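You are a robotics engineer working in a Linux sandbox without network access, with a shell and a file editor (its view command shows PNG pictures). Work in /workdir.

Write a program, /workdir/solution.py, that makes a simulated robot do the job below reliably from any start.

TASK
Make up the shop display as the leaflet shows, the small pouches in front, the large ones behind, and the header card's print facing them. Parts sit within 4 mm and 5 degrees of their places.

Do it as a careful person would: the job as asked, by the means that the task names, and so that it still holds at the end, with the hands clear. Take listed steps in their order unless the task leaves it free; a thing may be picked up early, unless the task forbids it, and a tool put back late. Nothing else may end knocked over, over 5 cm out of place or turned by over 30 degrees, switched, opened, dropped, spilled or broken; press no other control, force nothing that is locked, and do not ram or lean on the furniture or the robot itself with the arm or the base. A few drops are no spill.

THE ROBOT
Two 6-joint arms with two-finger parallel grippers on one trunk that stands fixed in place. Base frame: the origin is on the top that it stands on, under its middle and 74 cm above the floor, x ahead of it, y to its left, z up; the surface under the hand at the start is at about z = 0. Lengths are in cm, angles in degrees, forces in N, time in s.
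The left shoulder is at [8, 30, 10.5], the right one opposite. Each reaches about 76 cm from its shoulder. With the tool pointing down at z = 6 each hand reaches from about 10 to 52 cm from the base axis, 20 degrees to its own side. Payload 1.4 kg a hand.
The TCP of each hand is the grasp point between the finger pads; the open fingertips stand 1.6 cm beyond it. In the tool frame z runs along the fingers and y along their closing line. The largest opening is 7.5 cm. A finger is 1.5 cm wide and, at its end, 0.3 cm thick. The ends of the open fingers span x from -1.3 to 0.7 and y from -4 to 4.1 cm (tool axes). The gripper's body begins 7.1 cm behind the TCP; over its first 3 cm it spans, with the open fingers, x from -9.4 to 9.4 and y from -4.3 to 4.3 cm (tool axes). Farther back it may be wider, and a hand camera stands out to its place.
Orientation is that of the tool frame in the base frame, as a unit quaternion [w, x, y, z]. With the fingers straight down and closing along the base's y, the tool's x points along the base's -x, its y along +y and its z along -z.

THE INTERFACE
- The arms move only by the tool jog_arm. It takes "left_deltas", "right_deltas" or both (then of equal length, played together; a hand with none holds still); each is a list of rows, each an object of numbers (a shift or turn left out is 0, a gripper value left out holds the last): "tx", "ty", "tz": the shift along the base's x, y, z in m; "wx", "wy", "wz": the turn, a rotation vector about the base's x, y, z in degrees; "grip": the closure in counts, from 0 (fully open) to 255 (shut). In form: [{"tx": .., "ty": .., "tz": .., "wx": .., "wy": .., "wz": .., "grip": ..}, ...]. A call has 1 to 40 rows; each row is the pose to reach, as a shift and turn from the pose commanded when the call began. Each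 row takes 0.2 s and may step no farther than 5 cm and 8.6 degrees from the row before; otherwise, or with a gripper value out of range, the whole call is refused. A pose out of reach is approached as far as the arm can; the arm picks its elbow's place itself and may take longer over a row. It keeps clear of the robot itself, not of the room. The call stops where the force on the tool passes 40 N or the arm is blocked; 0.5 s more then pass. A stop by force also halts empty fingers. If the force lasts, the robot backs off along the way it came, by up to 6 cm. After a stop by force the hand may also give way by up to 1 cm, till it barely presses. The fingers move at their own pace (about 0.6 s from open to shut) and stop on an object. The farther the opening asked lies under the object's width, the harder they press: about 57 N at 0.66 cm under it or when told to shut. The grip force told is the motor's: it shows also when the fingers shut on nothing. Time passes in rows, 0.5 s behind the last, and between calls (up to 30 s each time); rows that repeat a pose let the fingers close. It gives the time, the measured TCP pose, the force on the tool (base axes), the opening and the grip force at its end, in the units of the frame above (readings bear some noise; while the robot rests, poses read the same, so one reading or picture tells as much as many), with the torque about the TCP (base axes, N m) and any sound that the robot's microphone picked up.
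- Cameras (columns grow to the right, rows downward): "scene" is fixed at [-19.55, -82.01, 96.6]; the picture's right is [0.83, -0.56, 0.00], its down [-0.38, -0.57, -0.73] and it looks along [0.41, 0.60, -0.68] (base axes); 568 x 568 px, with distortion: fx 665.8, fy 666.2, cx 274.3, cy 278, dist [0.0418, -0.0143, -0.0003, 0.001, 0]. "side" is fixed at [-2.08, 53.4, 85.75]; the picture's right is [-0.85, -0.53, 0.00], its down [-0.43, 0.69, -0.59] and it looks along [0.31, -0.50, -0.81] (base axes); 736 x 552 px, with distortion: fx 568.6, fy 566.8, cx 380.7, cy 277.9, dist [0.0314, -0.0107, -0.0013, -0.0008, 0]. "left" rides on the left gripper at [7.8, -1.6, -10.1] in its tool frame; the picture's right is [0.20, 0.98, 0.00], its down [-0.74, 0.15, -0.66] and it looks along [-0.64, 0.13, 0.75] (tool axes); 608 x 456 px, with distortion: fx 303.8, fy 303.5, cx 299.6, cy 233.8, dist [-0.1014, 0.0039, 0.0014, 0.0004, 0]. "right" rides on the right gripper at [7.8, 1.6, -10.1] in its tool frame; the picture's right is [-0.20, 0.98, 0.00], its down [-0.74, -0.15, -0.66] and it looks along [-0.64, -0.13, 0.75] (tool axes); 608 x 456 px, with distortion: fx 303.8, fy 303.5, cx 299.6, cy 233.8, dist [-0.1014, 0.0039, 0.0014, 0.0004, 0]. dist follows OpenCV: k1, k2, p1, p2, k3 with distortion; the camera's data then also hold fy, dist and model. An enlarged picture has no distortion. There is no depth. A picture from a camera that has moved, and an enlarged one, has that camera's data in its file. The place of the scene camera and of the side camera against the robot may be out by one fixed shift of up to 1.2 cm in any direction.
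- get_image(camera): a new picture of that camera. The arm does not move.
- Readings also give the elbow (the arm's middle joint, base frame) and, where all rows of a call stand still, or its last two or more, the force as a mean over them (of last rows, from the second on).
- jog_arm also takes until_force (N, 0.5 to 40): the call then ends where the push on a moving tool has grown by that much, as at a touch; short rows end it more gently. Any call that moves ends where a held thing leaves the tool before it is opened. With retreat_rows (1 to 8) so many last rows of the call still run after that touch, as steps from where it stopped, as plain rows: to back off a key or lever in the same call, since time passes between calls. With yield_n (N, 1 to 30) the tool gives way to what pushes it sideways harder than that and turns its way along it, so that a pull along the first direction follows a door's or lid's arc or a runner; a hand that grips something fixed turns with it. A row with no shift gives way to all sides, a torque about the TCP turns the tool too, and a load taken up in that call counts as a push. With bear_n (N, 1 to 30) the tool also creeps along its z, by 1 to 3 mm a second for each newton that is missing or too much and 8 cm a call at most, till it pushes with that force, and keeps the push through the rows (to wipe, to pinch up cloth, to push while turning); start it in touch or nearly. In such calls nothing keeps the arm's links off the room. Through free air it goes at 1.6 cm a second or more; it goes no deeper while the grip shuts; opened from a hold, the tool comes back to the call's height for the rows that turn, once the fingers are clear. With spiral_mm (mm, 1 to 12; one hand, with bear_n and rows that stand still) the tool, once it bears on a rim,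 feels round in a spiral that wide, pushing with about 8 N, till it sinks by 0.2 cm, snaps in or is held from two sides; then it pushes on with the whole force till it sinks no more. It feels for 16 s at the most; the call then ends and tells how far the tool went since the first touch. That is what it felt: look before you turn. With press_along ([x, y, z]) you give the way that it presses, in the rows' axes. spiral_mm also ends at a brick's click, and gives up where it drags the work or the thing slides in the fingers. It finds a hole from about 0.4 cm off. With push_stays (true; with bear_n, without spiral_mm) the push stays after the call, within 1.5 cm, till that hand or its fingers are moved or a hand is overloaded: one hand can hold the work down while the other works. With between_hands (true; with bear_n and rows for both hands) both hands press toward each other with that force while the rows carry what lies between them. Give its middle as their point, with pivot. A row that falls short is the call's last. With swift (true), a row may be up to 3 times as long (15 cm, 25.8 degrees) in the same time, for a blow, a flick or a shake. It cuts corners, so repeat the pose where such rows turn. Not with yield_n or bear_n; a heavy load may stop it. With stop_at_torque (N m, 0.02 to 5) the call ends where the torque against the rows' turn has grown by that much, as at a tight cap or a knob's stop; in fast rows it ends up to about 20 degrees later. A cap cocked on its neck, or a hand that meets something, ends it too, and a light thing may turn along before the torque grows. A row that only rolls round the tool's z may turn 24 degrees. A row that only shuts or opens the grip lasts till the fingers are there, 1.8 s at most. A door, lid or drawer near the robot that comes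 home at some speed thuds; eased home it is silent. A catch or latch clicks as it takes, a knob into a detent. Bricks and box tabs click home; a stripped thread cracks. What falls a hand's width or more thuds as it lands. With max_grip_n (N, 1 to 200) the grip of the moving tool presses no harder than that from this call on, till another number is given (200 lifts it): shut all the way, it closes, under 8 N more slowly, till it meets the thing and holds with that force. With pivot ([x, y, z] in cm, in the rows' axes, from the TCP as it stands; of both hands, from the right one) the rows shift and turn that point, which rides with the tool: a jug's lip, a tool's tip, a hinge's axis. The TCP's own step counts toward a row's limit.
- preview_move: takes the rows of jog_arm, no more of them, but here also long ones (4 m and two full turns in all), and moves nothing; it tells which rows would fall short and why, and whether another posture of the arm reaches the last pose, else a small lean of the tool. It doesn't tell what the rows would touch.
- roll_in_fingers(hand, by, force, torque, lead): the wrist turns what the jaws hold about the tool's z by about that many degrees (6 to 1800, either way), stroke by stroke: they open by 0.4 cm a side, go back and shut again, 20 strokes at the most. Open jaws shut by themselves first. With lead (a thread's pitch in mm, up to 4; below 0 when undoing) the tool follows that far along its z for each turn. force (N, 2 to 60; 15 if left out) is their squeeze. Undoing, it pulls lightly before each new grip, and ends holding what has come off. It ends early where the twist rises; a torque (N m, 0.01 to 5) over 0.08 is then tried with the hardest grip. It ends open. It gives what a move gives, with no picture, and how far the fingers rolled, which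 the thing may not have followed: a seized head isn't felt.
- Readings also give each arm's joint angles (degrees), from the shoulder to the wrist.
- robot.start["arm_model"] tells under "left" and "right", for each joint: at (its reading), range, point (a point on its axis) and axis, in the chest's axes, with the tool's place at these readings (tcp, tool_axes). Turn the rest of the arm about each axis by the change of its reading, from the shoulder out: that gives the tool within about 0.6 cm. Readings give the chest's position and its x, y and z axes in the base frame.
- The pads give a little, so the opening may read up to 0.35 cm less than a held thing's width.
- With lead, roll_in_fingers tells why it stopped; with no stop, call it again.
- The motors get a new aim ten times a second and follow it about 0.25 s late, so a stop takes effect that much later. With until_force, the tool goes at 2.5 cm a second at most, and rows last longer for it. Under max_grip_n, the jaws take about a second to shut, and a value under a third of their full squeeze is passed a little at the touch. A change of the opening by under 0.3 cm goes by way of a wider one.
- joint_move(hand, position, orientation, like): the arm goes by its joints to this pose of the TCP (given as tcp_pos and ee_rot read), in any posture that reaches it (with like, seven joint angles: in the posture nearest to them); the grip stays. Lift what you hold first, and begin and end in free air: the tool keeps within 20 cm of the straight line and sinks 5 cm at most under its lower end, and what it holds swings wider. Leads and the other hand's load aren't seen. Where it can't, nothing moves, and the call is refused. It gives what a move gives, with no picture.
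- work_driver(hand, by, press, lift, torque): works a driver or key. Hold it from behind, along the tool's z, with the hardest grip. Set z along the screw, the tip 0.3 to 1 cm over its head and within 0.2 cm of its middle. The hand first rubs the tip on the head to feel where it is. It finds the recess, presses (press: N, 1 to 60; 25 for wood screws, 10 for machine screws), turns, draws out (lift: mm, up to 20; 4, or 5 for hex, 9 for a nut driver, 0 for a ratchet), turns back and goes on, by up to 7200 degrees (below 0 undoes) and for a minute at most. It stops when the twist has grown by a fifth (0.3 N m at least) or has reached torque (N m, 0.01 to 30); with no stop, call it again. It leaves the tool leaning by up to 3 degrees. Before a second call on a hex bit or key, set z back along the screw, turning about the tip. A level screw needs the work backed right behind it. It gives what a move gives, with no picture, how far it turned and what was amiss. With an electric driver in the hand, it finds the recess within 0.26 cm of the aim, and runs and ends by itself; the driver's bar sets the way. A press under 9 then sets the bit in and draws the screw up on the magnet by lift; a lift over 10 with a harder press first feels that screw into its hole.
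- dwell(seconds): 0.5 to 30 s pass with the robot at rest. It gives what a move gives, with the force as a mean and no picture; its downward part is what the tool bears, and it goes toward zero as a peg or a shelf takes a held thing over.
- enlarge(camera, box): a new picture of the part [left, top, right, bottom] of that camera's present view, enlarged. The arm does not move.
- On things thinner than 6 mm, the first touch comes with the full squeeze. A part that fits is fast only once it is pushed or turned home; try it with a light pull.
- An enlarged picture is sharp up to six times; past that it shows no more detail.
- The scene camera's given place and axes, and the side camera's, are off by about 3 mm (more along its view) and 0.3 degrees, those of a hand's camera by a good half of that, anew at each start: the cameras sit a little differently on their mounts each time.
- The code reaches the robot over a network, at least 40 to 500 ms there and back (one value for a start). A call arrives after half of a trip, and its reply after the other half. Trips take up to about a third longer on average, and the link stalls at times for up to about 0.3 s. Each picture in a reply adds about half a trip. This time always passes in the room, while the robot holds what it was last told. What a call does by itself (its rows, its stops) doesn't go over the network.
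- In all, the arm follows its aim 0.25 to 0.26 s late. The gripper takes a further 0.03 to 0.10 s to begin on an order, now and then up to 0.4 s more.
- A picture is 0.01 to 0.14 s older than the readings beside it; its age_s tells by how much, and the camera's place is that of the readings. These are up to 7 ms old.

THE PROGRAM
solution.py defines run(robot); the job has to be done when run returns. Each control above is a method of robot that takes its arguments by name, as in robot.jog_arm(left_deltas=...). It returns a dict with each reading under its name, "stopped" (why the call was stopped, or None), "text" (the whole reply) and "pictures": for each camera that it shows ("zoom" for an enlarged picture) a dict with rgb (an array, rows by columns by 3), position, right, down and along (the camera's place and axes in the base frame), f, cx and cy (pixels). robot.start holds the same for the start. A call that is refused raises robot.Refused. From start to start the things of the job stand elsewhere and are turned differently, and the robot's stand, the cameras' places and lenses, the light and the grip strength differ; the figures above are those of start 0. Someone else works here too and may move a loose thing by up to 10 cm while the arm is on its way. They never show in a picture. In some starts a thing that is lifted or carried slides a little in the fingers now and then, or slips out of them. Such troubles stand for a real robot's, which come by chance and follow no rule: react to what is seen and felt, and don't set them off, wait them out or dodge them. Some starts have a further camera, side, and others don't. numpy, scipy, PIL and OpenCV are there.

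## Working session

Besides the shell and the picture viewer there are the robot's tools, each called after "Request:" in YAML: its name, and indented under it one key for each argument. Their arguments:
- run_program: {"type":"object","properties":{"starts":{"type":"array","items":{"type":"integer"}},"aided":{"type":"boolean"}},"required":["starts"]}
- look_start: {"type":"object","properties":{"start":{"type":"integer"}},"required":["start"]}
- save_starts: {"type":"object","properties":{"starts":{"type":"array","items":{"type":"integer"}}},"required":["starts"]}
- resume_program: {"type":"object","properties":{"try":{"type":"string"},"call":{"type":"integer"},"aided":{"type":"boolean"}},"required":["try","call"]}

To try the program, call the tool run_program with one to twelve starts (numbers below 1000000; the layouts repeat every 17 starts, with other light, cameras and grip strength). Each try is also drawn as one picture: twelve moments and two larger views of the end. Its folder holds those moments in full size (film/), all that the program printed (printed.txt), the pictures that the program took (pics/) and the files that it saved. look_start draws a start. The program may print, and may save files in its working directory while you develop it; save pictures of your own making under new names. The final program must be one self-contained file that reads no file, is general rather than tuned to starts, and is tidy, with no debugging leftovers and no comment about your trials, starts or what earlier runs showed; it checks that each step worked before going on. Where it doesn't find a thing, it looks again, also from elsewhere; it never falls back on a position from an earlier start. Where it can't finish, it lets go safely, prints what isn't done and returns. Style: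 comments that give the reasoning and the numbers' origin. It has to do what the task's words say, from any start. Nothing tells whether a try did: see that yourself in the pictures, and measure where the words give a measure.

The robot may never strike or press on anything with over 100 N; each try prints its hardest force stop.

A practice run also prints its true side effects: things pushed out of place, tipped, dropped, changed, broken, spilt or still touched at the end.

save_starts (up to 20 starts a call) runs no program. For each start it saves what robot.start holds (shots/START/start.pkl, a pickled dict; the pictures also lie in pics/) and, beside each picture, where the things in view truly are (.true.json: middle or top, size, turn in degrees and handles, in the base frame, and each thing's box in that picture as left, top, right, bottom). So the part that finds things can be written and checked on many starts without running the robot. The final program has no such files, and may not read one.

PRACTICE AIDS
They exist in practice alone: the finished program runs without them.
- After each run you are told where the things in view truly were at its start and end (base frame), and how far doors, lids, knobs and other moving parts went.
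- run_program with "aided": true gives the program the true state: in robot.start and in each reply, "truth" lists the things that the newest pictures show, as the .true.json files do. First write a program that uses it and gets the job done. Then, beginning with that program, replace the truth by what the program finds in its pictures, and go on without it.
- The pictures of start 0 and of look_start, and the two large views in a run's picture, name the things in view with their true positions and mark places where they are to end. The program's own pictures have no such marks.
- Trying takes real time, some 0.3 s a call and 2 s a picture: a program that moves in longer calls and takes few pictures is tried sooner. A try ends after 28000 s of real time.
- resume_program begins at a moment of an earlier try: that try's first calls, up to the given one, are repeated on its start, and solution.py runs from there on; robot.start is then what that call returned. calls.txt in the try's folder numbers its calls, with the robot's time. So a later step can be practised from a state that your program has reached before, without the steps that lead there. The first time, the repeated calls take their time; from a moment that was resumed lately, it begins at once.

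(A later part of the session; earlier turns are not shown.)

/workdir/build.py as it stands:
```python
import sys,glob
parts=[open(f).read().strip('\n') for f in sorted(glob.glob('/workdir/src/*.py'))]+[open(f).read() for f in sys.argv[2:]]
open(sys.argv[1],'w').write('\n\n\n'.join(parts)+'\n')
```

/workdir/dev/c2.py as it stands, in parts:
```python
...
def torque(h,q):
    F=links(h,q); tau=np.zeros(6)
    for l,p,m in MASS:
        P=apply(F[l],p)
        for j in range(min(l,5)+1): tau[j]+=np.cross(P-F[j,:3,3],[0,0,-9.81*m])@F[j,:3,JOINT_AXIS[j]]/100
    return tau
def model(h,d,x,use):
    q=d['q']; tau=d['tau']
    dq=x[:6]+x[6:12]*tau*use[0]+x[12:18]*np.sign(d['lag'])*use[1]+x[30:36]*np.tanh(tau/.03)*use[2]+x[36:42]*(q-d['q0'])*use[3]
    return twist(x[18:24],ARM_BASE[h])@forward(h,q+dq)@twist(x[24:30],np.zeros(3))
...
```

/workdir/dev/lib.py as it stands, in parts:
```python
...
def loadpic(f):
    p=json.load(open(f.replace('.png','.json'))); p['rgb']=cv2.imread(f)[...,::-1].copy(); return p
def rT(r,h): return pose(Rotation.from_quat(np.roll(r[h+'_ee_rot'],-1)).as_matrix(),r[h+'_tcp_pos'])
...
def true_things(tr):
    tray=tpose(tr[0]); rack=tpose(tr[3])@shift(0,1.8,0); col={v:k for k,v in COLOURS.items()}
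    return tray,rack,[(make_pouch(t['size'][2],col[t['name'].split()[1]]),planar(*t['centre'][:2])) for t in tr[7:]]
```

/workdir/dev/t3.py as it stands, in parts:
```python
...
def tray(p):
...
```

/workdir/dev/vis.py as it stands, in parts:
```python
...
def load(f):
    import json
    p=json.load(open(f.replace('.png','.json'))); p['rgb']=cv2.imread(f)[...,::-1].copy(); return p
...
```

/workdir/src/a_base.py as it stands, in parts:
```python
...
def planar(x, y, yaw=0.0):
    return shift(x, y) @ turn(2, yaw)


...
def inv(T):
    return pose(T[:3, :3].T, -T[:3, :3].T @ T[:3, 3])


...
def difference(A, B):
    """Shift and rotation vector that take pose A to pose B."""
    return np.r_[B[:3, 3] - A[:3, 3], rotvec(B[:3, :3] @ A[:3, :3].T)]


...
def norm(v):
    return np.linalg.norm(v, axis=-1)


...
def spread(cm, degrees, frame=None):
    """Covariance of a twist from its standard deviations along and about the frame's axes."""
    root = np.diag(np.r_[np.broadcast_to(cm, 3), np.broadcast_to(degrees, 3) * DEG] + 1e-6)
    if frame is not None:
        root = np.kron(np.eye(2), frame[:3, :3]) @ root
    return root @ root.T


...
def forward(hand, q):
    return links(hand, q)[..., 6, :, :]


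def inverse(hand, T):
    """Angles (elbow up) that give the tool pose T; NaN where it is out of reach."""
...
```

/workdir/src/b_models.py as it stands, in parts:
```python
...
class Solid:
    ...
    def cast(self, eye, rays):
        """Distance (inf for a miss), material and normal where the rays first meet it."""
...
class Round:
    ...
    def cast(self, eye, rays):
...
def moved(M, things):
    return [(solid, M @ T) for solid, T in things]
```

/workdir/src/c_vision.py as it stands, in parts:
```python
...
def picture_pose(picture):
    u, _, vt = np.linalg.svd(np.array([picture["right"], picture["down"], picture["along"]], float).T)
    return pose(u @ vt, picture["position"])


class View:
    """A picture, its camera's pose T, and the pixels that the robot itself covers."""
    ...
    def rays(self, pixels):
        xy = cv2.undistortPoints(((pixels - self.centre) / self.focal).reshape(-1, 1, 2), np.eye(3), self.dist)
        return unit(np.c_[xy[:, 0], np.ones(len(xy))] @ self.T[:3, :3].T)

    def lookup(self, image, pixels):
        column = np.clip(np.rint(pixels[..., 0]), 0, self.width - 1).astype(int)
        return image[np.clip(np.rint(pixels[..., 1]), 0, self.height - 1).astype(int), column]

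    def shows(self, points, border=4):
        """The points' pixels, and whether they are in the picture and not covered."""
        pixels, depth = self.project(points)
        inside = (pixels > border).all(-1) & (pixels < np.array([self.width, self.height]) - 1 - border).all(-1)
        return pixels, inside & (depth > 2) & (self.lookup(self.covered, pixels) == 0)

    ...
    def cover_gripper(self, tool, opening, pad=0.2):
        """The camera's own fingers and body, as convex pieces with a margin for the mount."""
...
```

View /workdir/w/a.png

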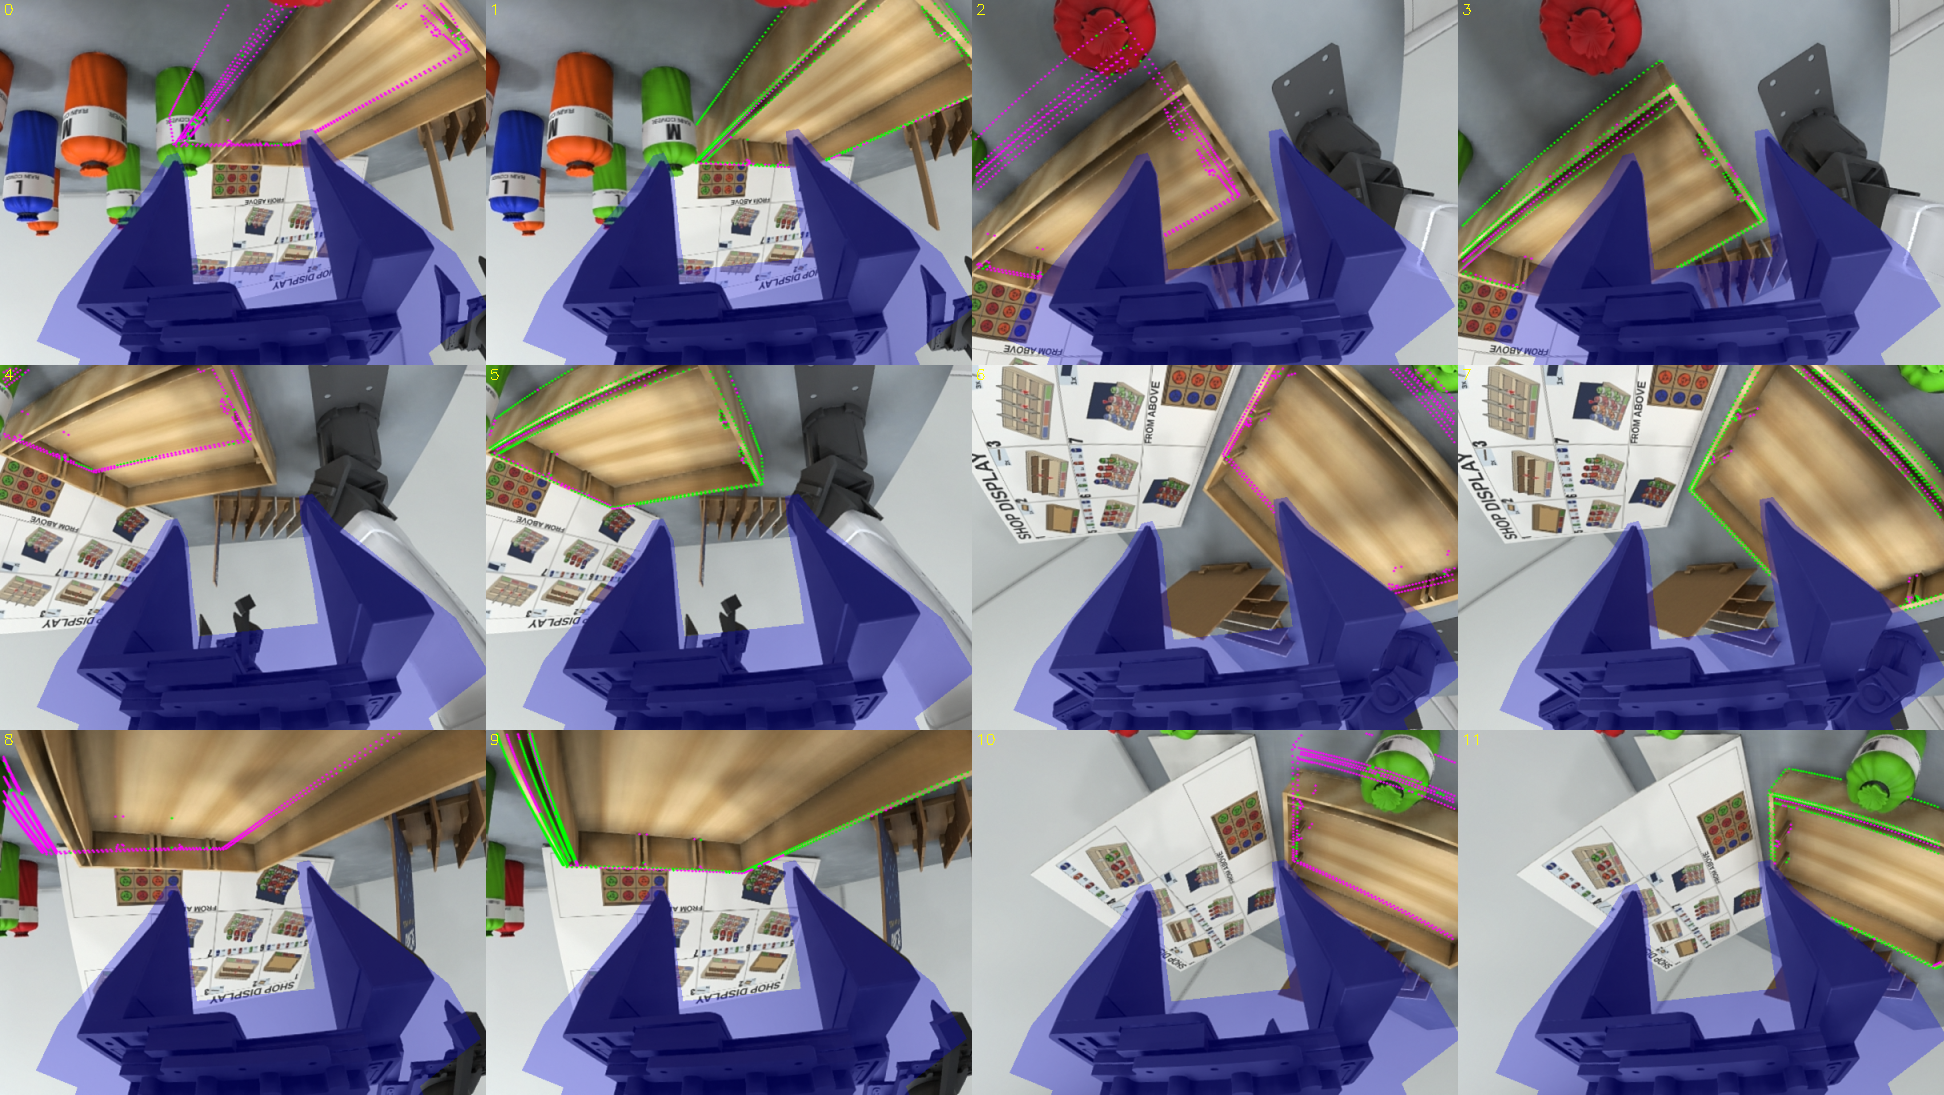

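```bash
cd /workdir; cat > dev/c1.py <<'E'
exec(open('/workdir/dev/lib.py').read())
out={}
for s in (0,4,8):
    log=pickle.load(open(f'runs/010_start{s}/log.pkl','rb')); tray,rack,pouches=true_things(log[-1]['truth']); ims=[]; t=time.time()
    st=pickle.load(open(f'shots/{s}/start.pkl','rb')); lf={0:(52.8,7.6,.02),4:(45.9,30.9,.05),8:(47.2,7.2,.02)}[s]
    oth=pouches+moved(rack,RACKED)+[(LEAFLET,planar(*lf))]
    for i,e in enumerate(log):
        if 'pic' not in e: continue
        h=e['args']['camera']; v=View(e['pic']); mount=inv(rT(st,h))@picture_pose(st['pictures'][h]); T=v.T@inv(mount); v.cover_gripper(T,7.5,.35)
        for k in range(4):
            f=Fit([v],[(TRAY,tray)],oth,T[:3,3],spread(1.3,3) if k<2 else spread(.5,1.5),k<3); v.T=inv(f.M)@v.T
        true=v.T@inv(mount); c=true[:3,3]-T[:3,3]
        out.setdefault((s,h),[]).append(dict(q=e['q'],T=T,true=true,info=f.information,share=f.share,count=f.count,cmd=e['cmd'][h],home=inverse(h,rT(st,h))))
    print(time.time()-t)
for k,D in out.items(): print(k,np.round([d['share'] for d in D],2))
pickle.dump(out,open('w/cal.pkl','wb'))
E
python dev/c1.py; cat >> dev/c2.py <<'E'
    d=dict(q=D[0]['home'],tau=torque(h,D[0]['home']),lag=np.zeros(6),q0=D[0]['home']); print(' home',difference(forward(h,d['q']),model(h,d,x,use))*[1,1,1,57,57,57])
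    R=np.array([d['W']@difference(model(h,d,x,use),d['true']) for d in D]); print(' chi',np.round(norm(R),1))
E
python dev/c2.py
```

```text
35.98500299453735
34.470377922058105
43.136550188064575
(0, 'left') [0.94 0.74 0.87 0.84 0.9  0.84 0.84 0.89 0.74 0.88 0.76 0.81 0.88 0.79 0.78 0.72 0.82 0.8  0.81 0.78 0.74 0.75 0.84 0.76 0.75 0.89]
(0, 'right') [0.65 0.73 0.73 0.87 0.75 0.87 0.86 0.87 0.82 0.69 0.8  0.63 0.71 0.75 0.81 0.69 0.85 0.83 0.42 0.66 0.93 0.72 0.87 0.79 0.88 0.79]
(4, 'left') [0.89 0.78 0.81 0.81 0.77 0.75 0.77 0.8  0.61 0.75 0.81 0.84 0.9  0.78 0.8  0.76 0.77 0.78 0.67 0.76 0.8  0.61 0.8  0.94 0.95 0.78]
(4, 'right') [0.75 0.79 0.77 0.78 0.83 0.79 0.8  0.78 0.75 0.84 0.82 0.64 0.78 0.83 0.81 0.79 0.81 0.78 0.83 0.83 0.79 0.78 0.78 0.84 0.74 0.76]
(8, 'left') [0.84 0.89 0.88 0.76 0.72 0.73 0.85 0.77 0.68 0.89 0.62 0.74 0.79 0.69 0.79 0.73 0.73 0.74 0.56 0.69 0.58 0.87 0.74 0.68 0.71 0.71]
(8, 'right') [0.71 0.73 0.72 0.69 0.56 0.63 0.87 0.85 0.77 0.7  0.62 0.7  0.74 0.53 0.84 0.67 0.74 0.81 0.73 0.68 0.79 0.61 0.58 0.52 0.47 0.83]
0 left 26
(0, 0, 0, 0) 66 0.112 0.26 | (1, 0, 0, 0) 56 0.104 0.26 | (1, 1, 0, 0) 49 0.094 0.22 | (1, 0, 1, 0) 49 0.101 0.24 | (1, 0, 0, 1) 54 0.107 0.23 | (1, 1, 1, 1) 38 0.089 0.2 | 
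 off [ 1.037  0.437 -0.349 -2.994 -2.082  1.903] comp [-0.     0.06   0.104  0.049 -0.173 -0.   ] 
 lag [-0.091  0.011  0.004  0.004 -0.017 -0.047] play [ 0.     0.118 -0.01   0.092  0.22  -0.   ] 
 scale [-0.001 -0.001  0.001 -0.001 -0.    -0.   ] base [-1.3   -0.086 -0.209] [ 0.349 -1.436  0.028] mount [-0.4    0.21   0.286] [-0.142 -0.043 -0.004]
 home [ 0.269  0.286 -0.513 -1.624 -3.246 -0.792]
 chi [0.9 2.1 0.8 2.6 1.9 0.7 1.8 3.8 1.7 0.9 1.6 1.4 1.6 2.1 1.1 1.9 1.7 1.1 1.8 2.8 2.6 1.4 1.4 1.7 1.2 1.5]
0 right 25
(0, 0, 0, 0) 78 0.198 0.27 | (1, 0, 0, 0) 61 0.153 0.27 | (1, 1, 0, 0) 55 0.163 0.24 | (1, 0, 1, 0) 59 0.162 0.3 | (1, 0, 0, 1) 52 0.148 0.23 | (1, 1, 1, 1) 47 0.159 0.25 | 
 off [ 0.17   1.106  0.297  3.567 -0.997  0.945] comp [ 0.    -0.113 -0.027  0.006 -0.275 -0.   ] 
 lag [-0.062  0.015  0.007 -0.006  0.006 -0.099] play [-0.     0.097  0.008  0.064  0.125  0.   ] 
 scale [-0.     0.015 -0.004 -0.014 -0.006 -0.002] base [ 1.599  0.081 -0.635] [-0.016 -1.361  0.005] mount [-0.091  0.086  0.003] [-0.038  0.016 -0.002]
 home [ 0.076  0.035  0.257 -1.048  2.733 -0.729]
 chi [5.5 1.5 1.6 1.9 1.1 2.2 1.6 1.  1.6 1.8 1.5 5.3 3.2 1.2 3.8 0.9 1.  1.5 1.2 1.4 1.2 1.5 2.8 1.9 3.6]
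4 left 26
(0, 0, 0, 0) 96 0.162 0.45 | (1, 0, 0, 0) 77 0.159 0.33 | (1, 1, 0, 0) 71 0.143 0.33 | (1, 0, 1, 0) 64 0.145 0.32 | (1, 0, 0, 1) 70 0.143 0.32 | (1, 1, 1, 1) 57 0.151 0.31 | 
 off [ 0.366  0.115 -1.029  2.882  0.246 -1.165] comp [ 0.    -0.076  0.19   0.366  0.387 -0.   ] 
 lag [-0.086 -0.03  -0.012 -0.021 -0.001 -0.071] play [ 0.     0.159 -0.027  0.193  0.098  0.   ] 
 scale [ 0.     0.021  0.003  0.003 -0.003 -0.   ] base [ 1.132 -0.172 -0.425] [ 0.114 -0.713  0.01 ] mount [-0.143  0.108 -0.013] [-0.112 -0.132 -0.012]
 home [0.046 0.146 0.523 0.528 1.756 1.534]
 chi [3.2 3.3 2.5 3.4 1.7 0.5 1.7 1.  2.  8.2 1.5 1.1 3.3 2.1 1.1 2.1 4.  1.9 1.1 1.5 2.2 4.4 1.9 1.8 1.8 1.5]
4 right 26
(0, 0, 0, 0) 104 0.229 0.36 | (1, 0, 0, 0) 91 0.2 0.36 | (1, 1, 0, 0) 83 0.197 0.33 | (1, 0, 1, 0) 90 0.186 0.36 | (1, 0, 0, 1) 91 0.201 0.36 | (1, 1, 1, 1) 78 0.205 0.33 | 
 off [ 0.454  0.959 -0.762  6.26  -0.592  3.324] comp [-0.     0.053  0.072  0.137 -0.185  0.   ] 
 lag [-0.057 -0.029 -0.017 -0.023  0.055 -0.042] play [ 0.     0.025 -0.021  0.076  0.219 -0.   ] 
 scale [-0.004  0.003  0.004 -0.002 -0.005 -0.   ] base [ 2.621 -0.232 -0.607] [ 0.052 -1.352  0.013] mount [ 0.07  -0.124 -0.156] [ 0.072 -0.048  0.018]
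 home [ 0.11  -0.035  0.372 -0.915  5.882 -2.811]
 chi [3.1 4.  1.4 1.8 3.3 1.5 2.4 2.  9.8 3.4 3.2 0.8 1.5 1.5 3.3 1.1 0.8 3.7 7.  1.5 1.  1.3 2.  5.  6.  1.2]
8 left 24
(0, 0, 0, 0) 67 0.181 0.32 | (1, 0, 0, 0) 56 0.17 0.31 | (1, 1, 0, 0) 53 0.155 0.3 | (1, 0, 1, 0) 54 0.17 0.31 | (1, 0, 0, 1) 54 0.169 0.28 | (1, 1, 1, 1) 50 0.164 0.32 | 
 off [ 0.954 -0.1    0.566 -0.037 -2.929 -0.367] comp [-0.     0.104 -0.144  0.726  0.011 -0.   ] 
 lag [-0.043  0.013 -0.01  -0.01   0.017 -0.012] play [-0.    -0.186  0.015  0.139  0.032  0.   ] 
 scale [-0.002 -0.005  0.001  0.002 -0.01  -0.001] base [-0.106  0.308 -0.06 ] [ 0.002 -0.173  0.025] mount [ 0.378 -0.104 -0.254] [-0.133 -0.173  0.006]
 home [-0.558 -0.24   0.299 -2.649  0.554  1.395]
 chi [1.2 3.3 1.8 3.5 2.6 2.  2.  1.4 2.3 2.6 1.2 3.4 2.3 2.5 1.2 2.8 1.4 3.7 2.2 1.3 3.2 2.8 1.9 0.8]
8 right 21
(0, 0, 0, 0) 68 0.242 0.49 | (1, 0, 0, 0) 53 0.172 0.45 | (1, 1, 0, 0) 51 0.176 0.43 | (1, 0, 1, 0) 50 0.166 0.43 | (1, 0, 0, 1) 49 0.166 0.45 | (1, 1, 1, 1) 44 0.158 0.45 | 
 off [ 0.269 -0.138  0.252 -0.134  0.008 -0.926] comp [-0.     0.068  0.058  0.076 -0.511  0.   ] 
 lag [ 0.014  0.011  0.015 -0.027 -0.012 -0.018] play [ 0.    -0.004  0.007  0.19  -0.13  -0.   ] 
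 scale [-0.006 -0.003 -0.001 -0.005 -0.02  -0.   ] base [0.188 0.069 0.051] [ 0.099 -0.485  0.007] mount [-0.155 -0.027  0.177] [ 0.191 -0.101 -0.002]
 home [ 0.106  0.142 -0.249 -0.048  0.395  1.201]
 chi [4.  2.5 3.6 5.5 0.8 3.7 2.8 2.1 1.9 1.5 2.7 1.1 1.8 1.2 3.2 1.3 1.  2.1 1.1 3.2 1.9]
```

```bash
cd /workdir
cat > dev/k1.py <<'E'
exec(open('/workdir/dev/lib.py').read())
import matplotlib
E
python dev/k1.py; cat > dev/k1.py <<'E'
exec(open('/workdir/dev/lib.py').read())
# colour statistics from true labels
rows=[]
for s in (0,1,2,4,7,8,10,12,13,15):
    tr=pickle.load(open(f'runs/009_start{s}/log.pkl','rb'))[-1]['truth']; tray,rack,pouches=true_things(tr)
    for f in sorted(glob.glob(f'runs/009_start{s}/pics/*.png'))[3:]:
        if 'zoom' in f or '000_' in f: continue
        v=View(loadpic(f)); F=Fit([v],[(TRAY,tray)],pouches,tray[:3,3],spread(1,.5))
        if F.share<.6: continue
        v.T=inv(F.M)@v.T
        G=np.array([(x,y,0) for x in range(8,50,2) for y in range(-45,50,2)]); px,ok=v.shows(G); c=v.lookup(v.smooth,px[ok])
        sat=1-c.min(1)/c.max(1); c=c[(sat<np.percentile(sat,60))]; c=c[c.sum(1)>np.percentile(c.sum(1),30)]; grey=np.median(c,0)
        uv=np.stack(np.meshgrid(np.arange(v.width),np.arange(v.height)),-1).astype(float)
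        t,m,n=cast([(TRAY,tray)]+pouches+moved(rack,RACKED),v.eye,v.rays(uv.reshape(-1,2))); m=m.reshape(v.height,v.width).astype(np.uint8)
        hsv=cv2.cvtColor(v.smooth/grey,cv2.COLOR_RGB2HSV); line=f'{s} {f[-9:-4]} {np.round(grey)}'
        for k in (WOOD,WHITE,NAVY,BLUE,ORANGE,RED,GREEN):
            a=hsv[cv2.erode((m==k).astype(np.uint8),np.ones((3,3)))>0]
            if k!=WHITE: a=a[a[:,1]>.25]
            a[:,0]=(a[:,0]+30)%360-30
            if len(a)>20:
                p=np.percentile(a,[10,50,90],axis=0); line+=f' | {k}: '+(f'{p[0,0]:.0f}-{p[2,0]:.0f} ' if k!=WHITE else '')+f's{p[0,1]:.2f}-{p[2,1]:.2f} v{p[1,2]:.1f}'
        print(line)
E
python dev/k1.py
```

```text
0 _side [126. 129. 129.] | 1: 30-35 s0.38-0.60 v1.1 | 2: s0.09-0.26 v0.8 | 3: 224-230 s0.45-0.66 v0.5 | 4: 231-233 s0.68-0.84 v0.7 | 5: 14-17 s0.77-0.92 v1.0 | 6: -1-1 s0.68-0.85 v0.9 | 7: 92-97 s0.69-0.87 v0.8
1 scene [128. 127. 126.] | 1: 30-34 s0.37-0.55 v1.3 | 2: s0.10-0.33 v0.8 | 3: 224-233 s0.44-0.62 v0.5 | 4: 231-234 s0.63-0.83 v0.7 | 5: 14-17 s0.76-0.93 v1.2 | 6: -2-1 s0.66-0.89 v0.9 | 7: 90-96 s0.64-0.88 v0.9
1 _side [120. 122. 118.] | 1: 30-35 s0.37-0.56 v1.0 | 2: s0.02-0.35 v1.0 | 3: 223-231 s0.44-0.63 v0.6 | 4: 231-233 s0.70-0.85 v0.8 | 5: 14-18 s0.75-0.94 v1.0 | 6: -1-0 s0.71-0.87 v0.7 | 7: 93-98 s0.71-0.88 v0.9
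4 scene [112. 124. 128.] | 1: 30-34 s0.41-0.55 v1.1 | 2: s0.09-0.38 v0.5 | 4: 231-233 s0.68-0.81 v1.0 | 5: 14-17 s0.78-0.90 v1.5 | 6: -1--0 s0.70-0.84 v1.2 | 7: 94-97 s0.69-0.83 v1.2
4 _side [133. 131. 134.] | 1: 31-34 s0.38-0.51 v1.2 | 2: s0.04-0.26 v0.9 | 3: 228-238 s0.30-0.45 v0.4 | 4: 232-234 s0.69-0.80 v1.0 | 5: 15-17 s0.77-0.89 v1.4 | 6: -1--0 s0.73-0.84 v1.1 | 7: 94-96 s0.72-0.83 v1.1
12 _side [160. 159. 155.] | 1: 30-36 s0.38-0.55 v1.1 | 2: s0.05-0.26 v0.9 | 3: 224-234 s0.40-0.63 v0.5 | 4: 231-233 s0.68-0.81 v0.9 | 5: 15-18 s0.75-0.90 v1.3 | 6: -1-0 s0.70-0.84 v1.0 | 7: 93-96 s0.68-0.83 v1.0
13 scene [125. 131. 135.] | 1: 30-34 s0.40-0.57 v1.3 | 2: s0.06-0.29 v0.9 | 3: 225-234 s0.41-0.60 v0.6 | 4: 231-234 s0.65-0.83 v0.7 | 5: 14-17 s0.56-0.90 v1.3 | 6: -2--0 s0.67-0.88 v0.7 | 7: 90-96 s0.63-0.85 v1.0
13 _side [137. 144. 150.] | 1: 28-34 s0.41-0.57 v1.2 | 2: s0.05-0.27 v1.0 | 3: 223-231 s0.46-0.69 v0.5 | 4: 231-234 s0.66-0.82 v0.8 | 5: 14-17 s0.76-0.90 v1.4 | 6: -2--0 s0.68-0.84 v1.1 | 7: 94-96 s0.67-0.84 v1.1
15 scene [135. 134. 129.] | 1: 29-35 s0.40-0.60 v1.2 | 2: s0.05-0.21 v0.9 | 3: 223-231 s0.45-0.67 v0.6 | 4: 232-235 s0.64-0.83 v0.8 | 5: 15-18 s0.80-0.93 v1.2 | 6: -1-0 s0.71-0.85 v1.1 | 7: 90-95 s0.71-0.88 v1.0
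15 _side [141. 147. 146.] | 1: 28-35 s0.40-0.61 v1.1 | 2: s0.05-0.19 v0.8 | 3: 223-229 s0.41-0.68 v0.5 | 4: 231-233 s0.67-0.84 v0.8 | 5: 15-18 s0.65-0.93 v1.0 | 6: -1-0 s0.73-0.85 v0.8 | 7: 93-96 s0.63-0.85 v0.7Traceback (most recent call last):
  File "/workdir/dev/k1.py", line 2, in <module>
    import matplotlib
ModuleNotFoundError: No module named 'matplotlib'
```

```bash
cd /workdir; cat > dev/k2.py <<'E'
exec(open('/workdir/dev/lib.py').read())
def V(s,c): return View(loadpic(sorted(glob.glob(f'runs/009_start{s}/pics/*{c}.png'))[-1]))
def y0(v,px):
    d=v.rays(np.array([px],float))[0]; return v.eye-d*v.eye[1]/d[1]
for p in ((152,465),(0,305)): print(y0(V(0,'scene'),np.array(p)/1.4))
for p in ((770,445),(1030,280)): print(y0(V(0,'side'),np.array(p)/1.4))
for p in ((185,765-426),(72,545-426),(55,0)): print(y0(V(7,'scene'),np.array(p)/.75),V(7,'scene').eye)
for s in range(17):
    st=pickle.load(open(f'shots/{s}/start.pkl','rb')); print(s,[(k,np.round(st['pictures'][k]['position']),int(st['pictures'][k]['f'])) for k in st['pictures'] if k in('scene','side')],st['chest position'],np.array(st['chest axes'])[0],np.round(st['arm_model']['left']['point'][0],1))
E
python dev/k2.py
```

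```text
[0.889 0.    9.306]
[-9.711  0.    39.328]
[ 0.47   0.    11.515]
[-11.129  -0.     43.609]
[-2.854  0.    16.324] [-34.52 -18.41  64.95]
[-16.131   0.     55.032] [-34.52 -18.41  64.95]
[-15.527   0.     61.797] [-34.52 -18.41  64.95]
0 [('scene', array([-20., -82.,  97.]), 665), ('side', array([-2., 53., 86.]), 568)] [-0.0, -0.01, 10.5] [1. 0. 0.] [ 6.  30.  -4.1]
1 [('scene', array([ 9., 60., 91.]), 570), ('side', array([  1., -72.,  38.]), 700)] [-0.0, -0.01, 10.51] [1. 0. 0.] [ 6.  30.  -4.1]
2 [('scene', array([-41., -71.,  79.]), 774), ('side', array([  43., -133.,   98.]), 750)] [-0.02, 0.0, 10.51] [1. 0. 0.] [ 6.  30.  -4.1]
3 [('scene', array([ 5., 64., 89.]), 555), ('side', array([ -2., -34.,  89.]), 617)] [-0.01, -0.01, 10.5] [1. 0. 0.] [ 6.  30.  -4.1]
4 [('scene', array([ 43., -45.,  92.]), 639), ('side', array([-12.,  12., 145.]), 750)] [-0.01, -0.02, 10.5] [1. 0. 0.] [ 6.  30.  -4.1]
5 [('scene', array([-7., 66., 81.]), 593), ('side', array([-17.,  14., 136.]), 750)] [0.01, 0.0, 10.5] [1. 0. 0.] [ 6.  30.  -4.1]
6 [('scene', array([-10.,  38.,  91.]), 496), ('side', array([48., 54., 91.]), 518)] [-0.01, -0.01, 10.49] [1. 0. 0.] [ 6.  30.  -4.1]
7 [('scene', array([-35., -18.,  65.]), 523), ('side', array([-90., -53., 101.]), 750)] [-0.01, -0.0, 10.5] [1. 0. 0.] [ 6.  30.  -4.1]
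8 [('scene', array([-8.,  0., 62.]), 231), ('side', array([-2., 50., 89.]), 562)] [0.0, -0.0, 10.51] [1. 0. 0.] [ 6.  30.  -4.1]
9 [('scene', array([-11.,  49.,  83.]), 572), ('side', array([58., 57., 83.]), 595)] [-0.0, 0.0, 10.49] [1. 0. 0.] [ 6.  30.  -4.1]
10 [('scene', array([-30., -48.,  63.]), 578), ('side', array([ -28., -127.,   99.]), 750)] [0.0, 0.0, 10.49] [1. 0. 0.] [ 6.  30.  -4.1]
11 [('scene', array([-10.,  48.,  87.]), 515), ('side', array([ -5., -77., 109.]), 750)] [0.01, 0.0, 10.5] [1. 0. 0.] [ 6.  30.  -4.1]
12 [('scene', array([-17.,  60.,  66.]), 523), ('side', array([-11., -80., 101.]), 750)] [0.0, -0.01, 10.51] [1. 0. 0.] [ 6.  30.  -4.1]
13 [('scene', array([-18.,  79., 123.]), 774), ('side', array([ -5., -43.,  81.]), 607)] [-0.01, -0.01, 10.51] [1. 0. 0.] [ 6.  30.  -4.1]
14 [('scene', array([48., 69., 97.]), 543), ('side', array([-14.,  21., 143.]), 750)] [0.01, 0.0, 10.49] [1. 0. 0.] [ 6.  30.  -4.1]
15 [('scene', array([-28., -38.,  63.]), 629), ('side', array([-75., -84.,  99.]), 750)] [-0.02, -0.0, 10.5] [1. 0. 0.] [ 6.  30.  -4.1]
16 [('scene', array([  7., -31.,  92.]), 550), ('side', array([61., 60., 92.]), 504)] [0.0, 0.0, 10.49] [1. 0. 0.] [ 6.  30.  -4.1]
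```

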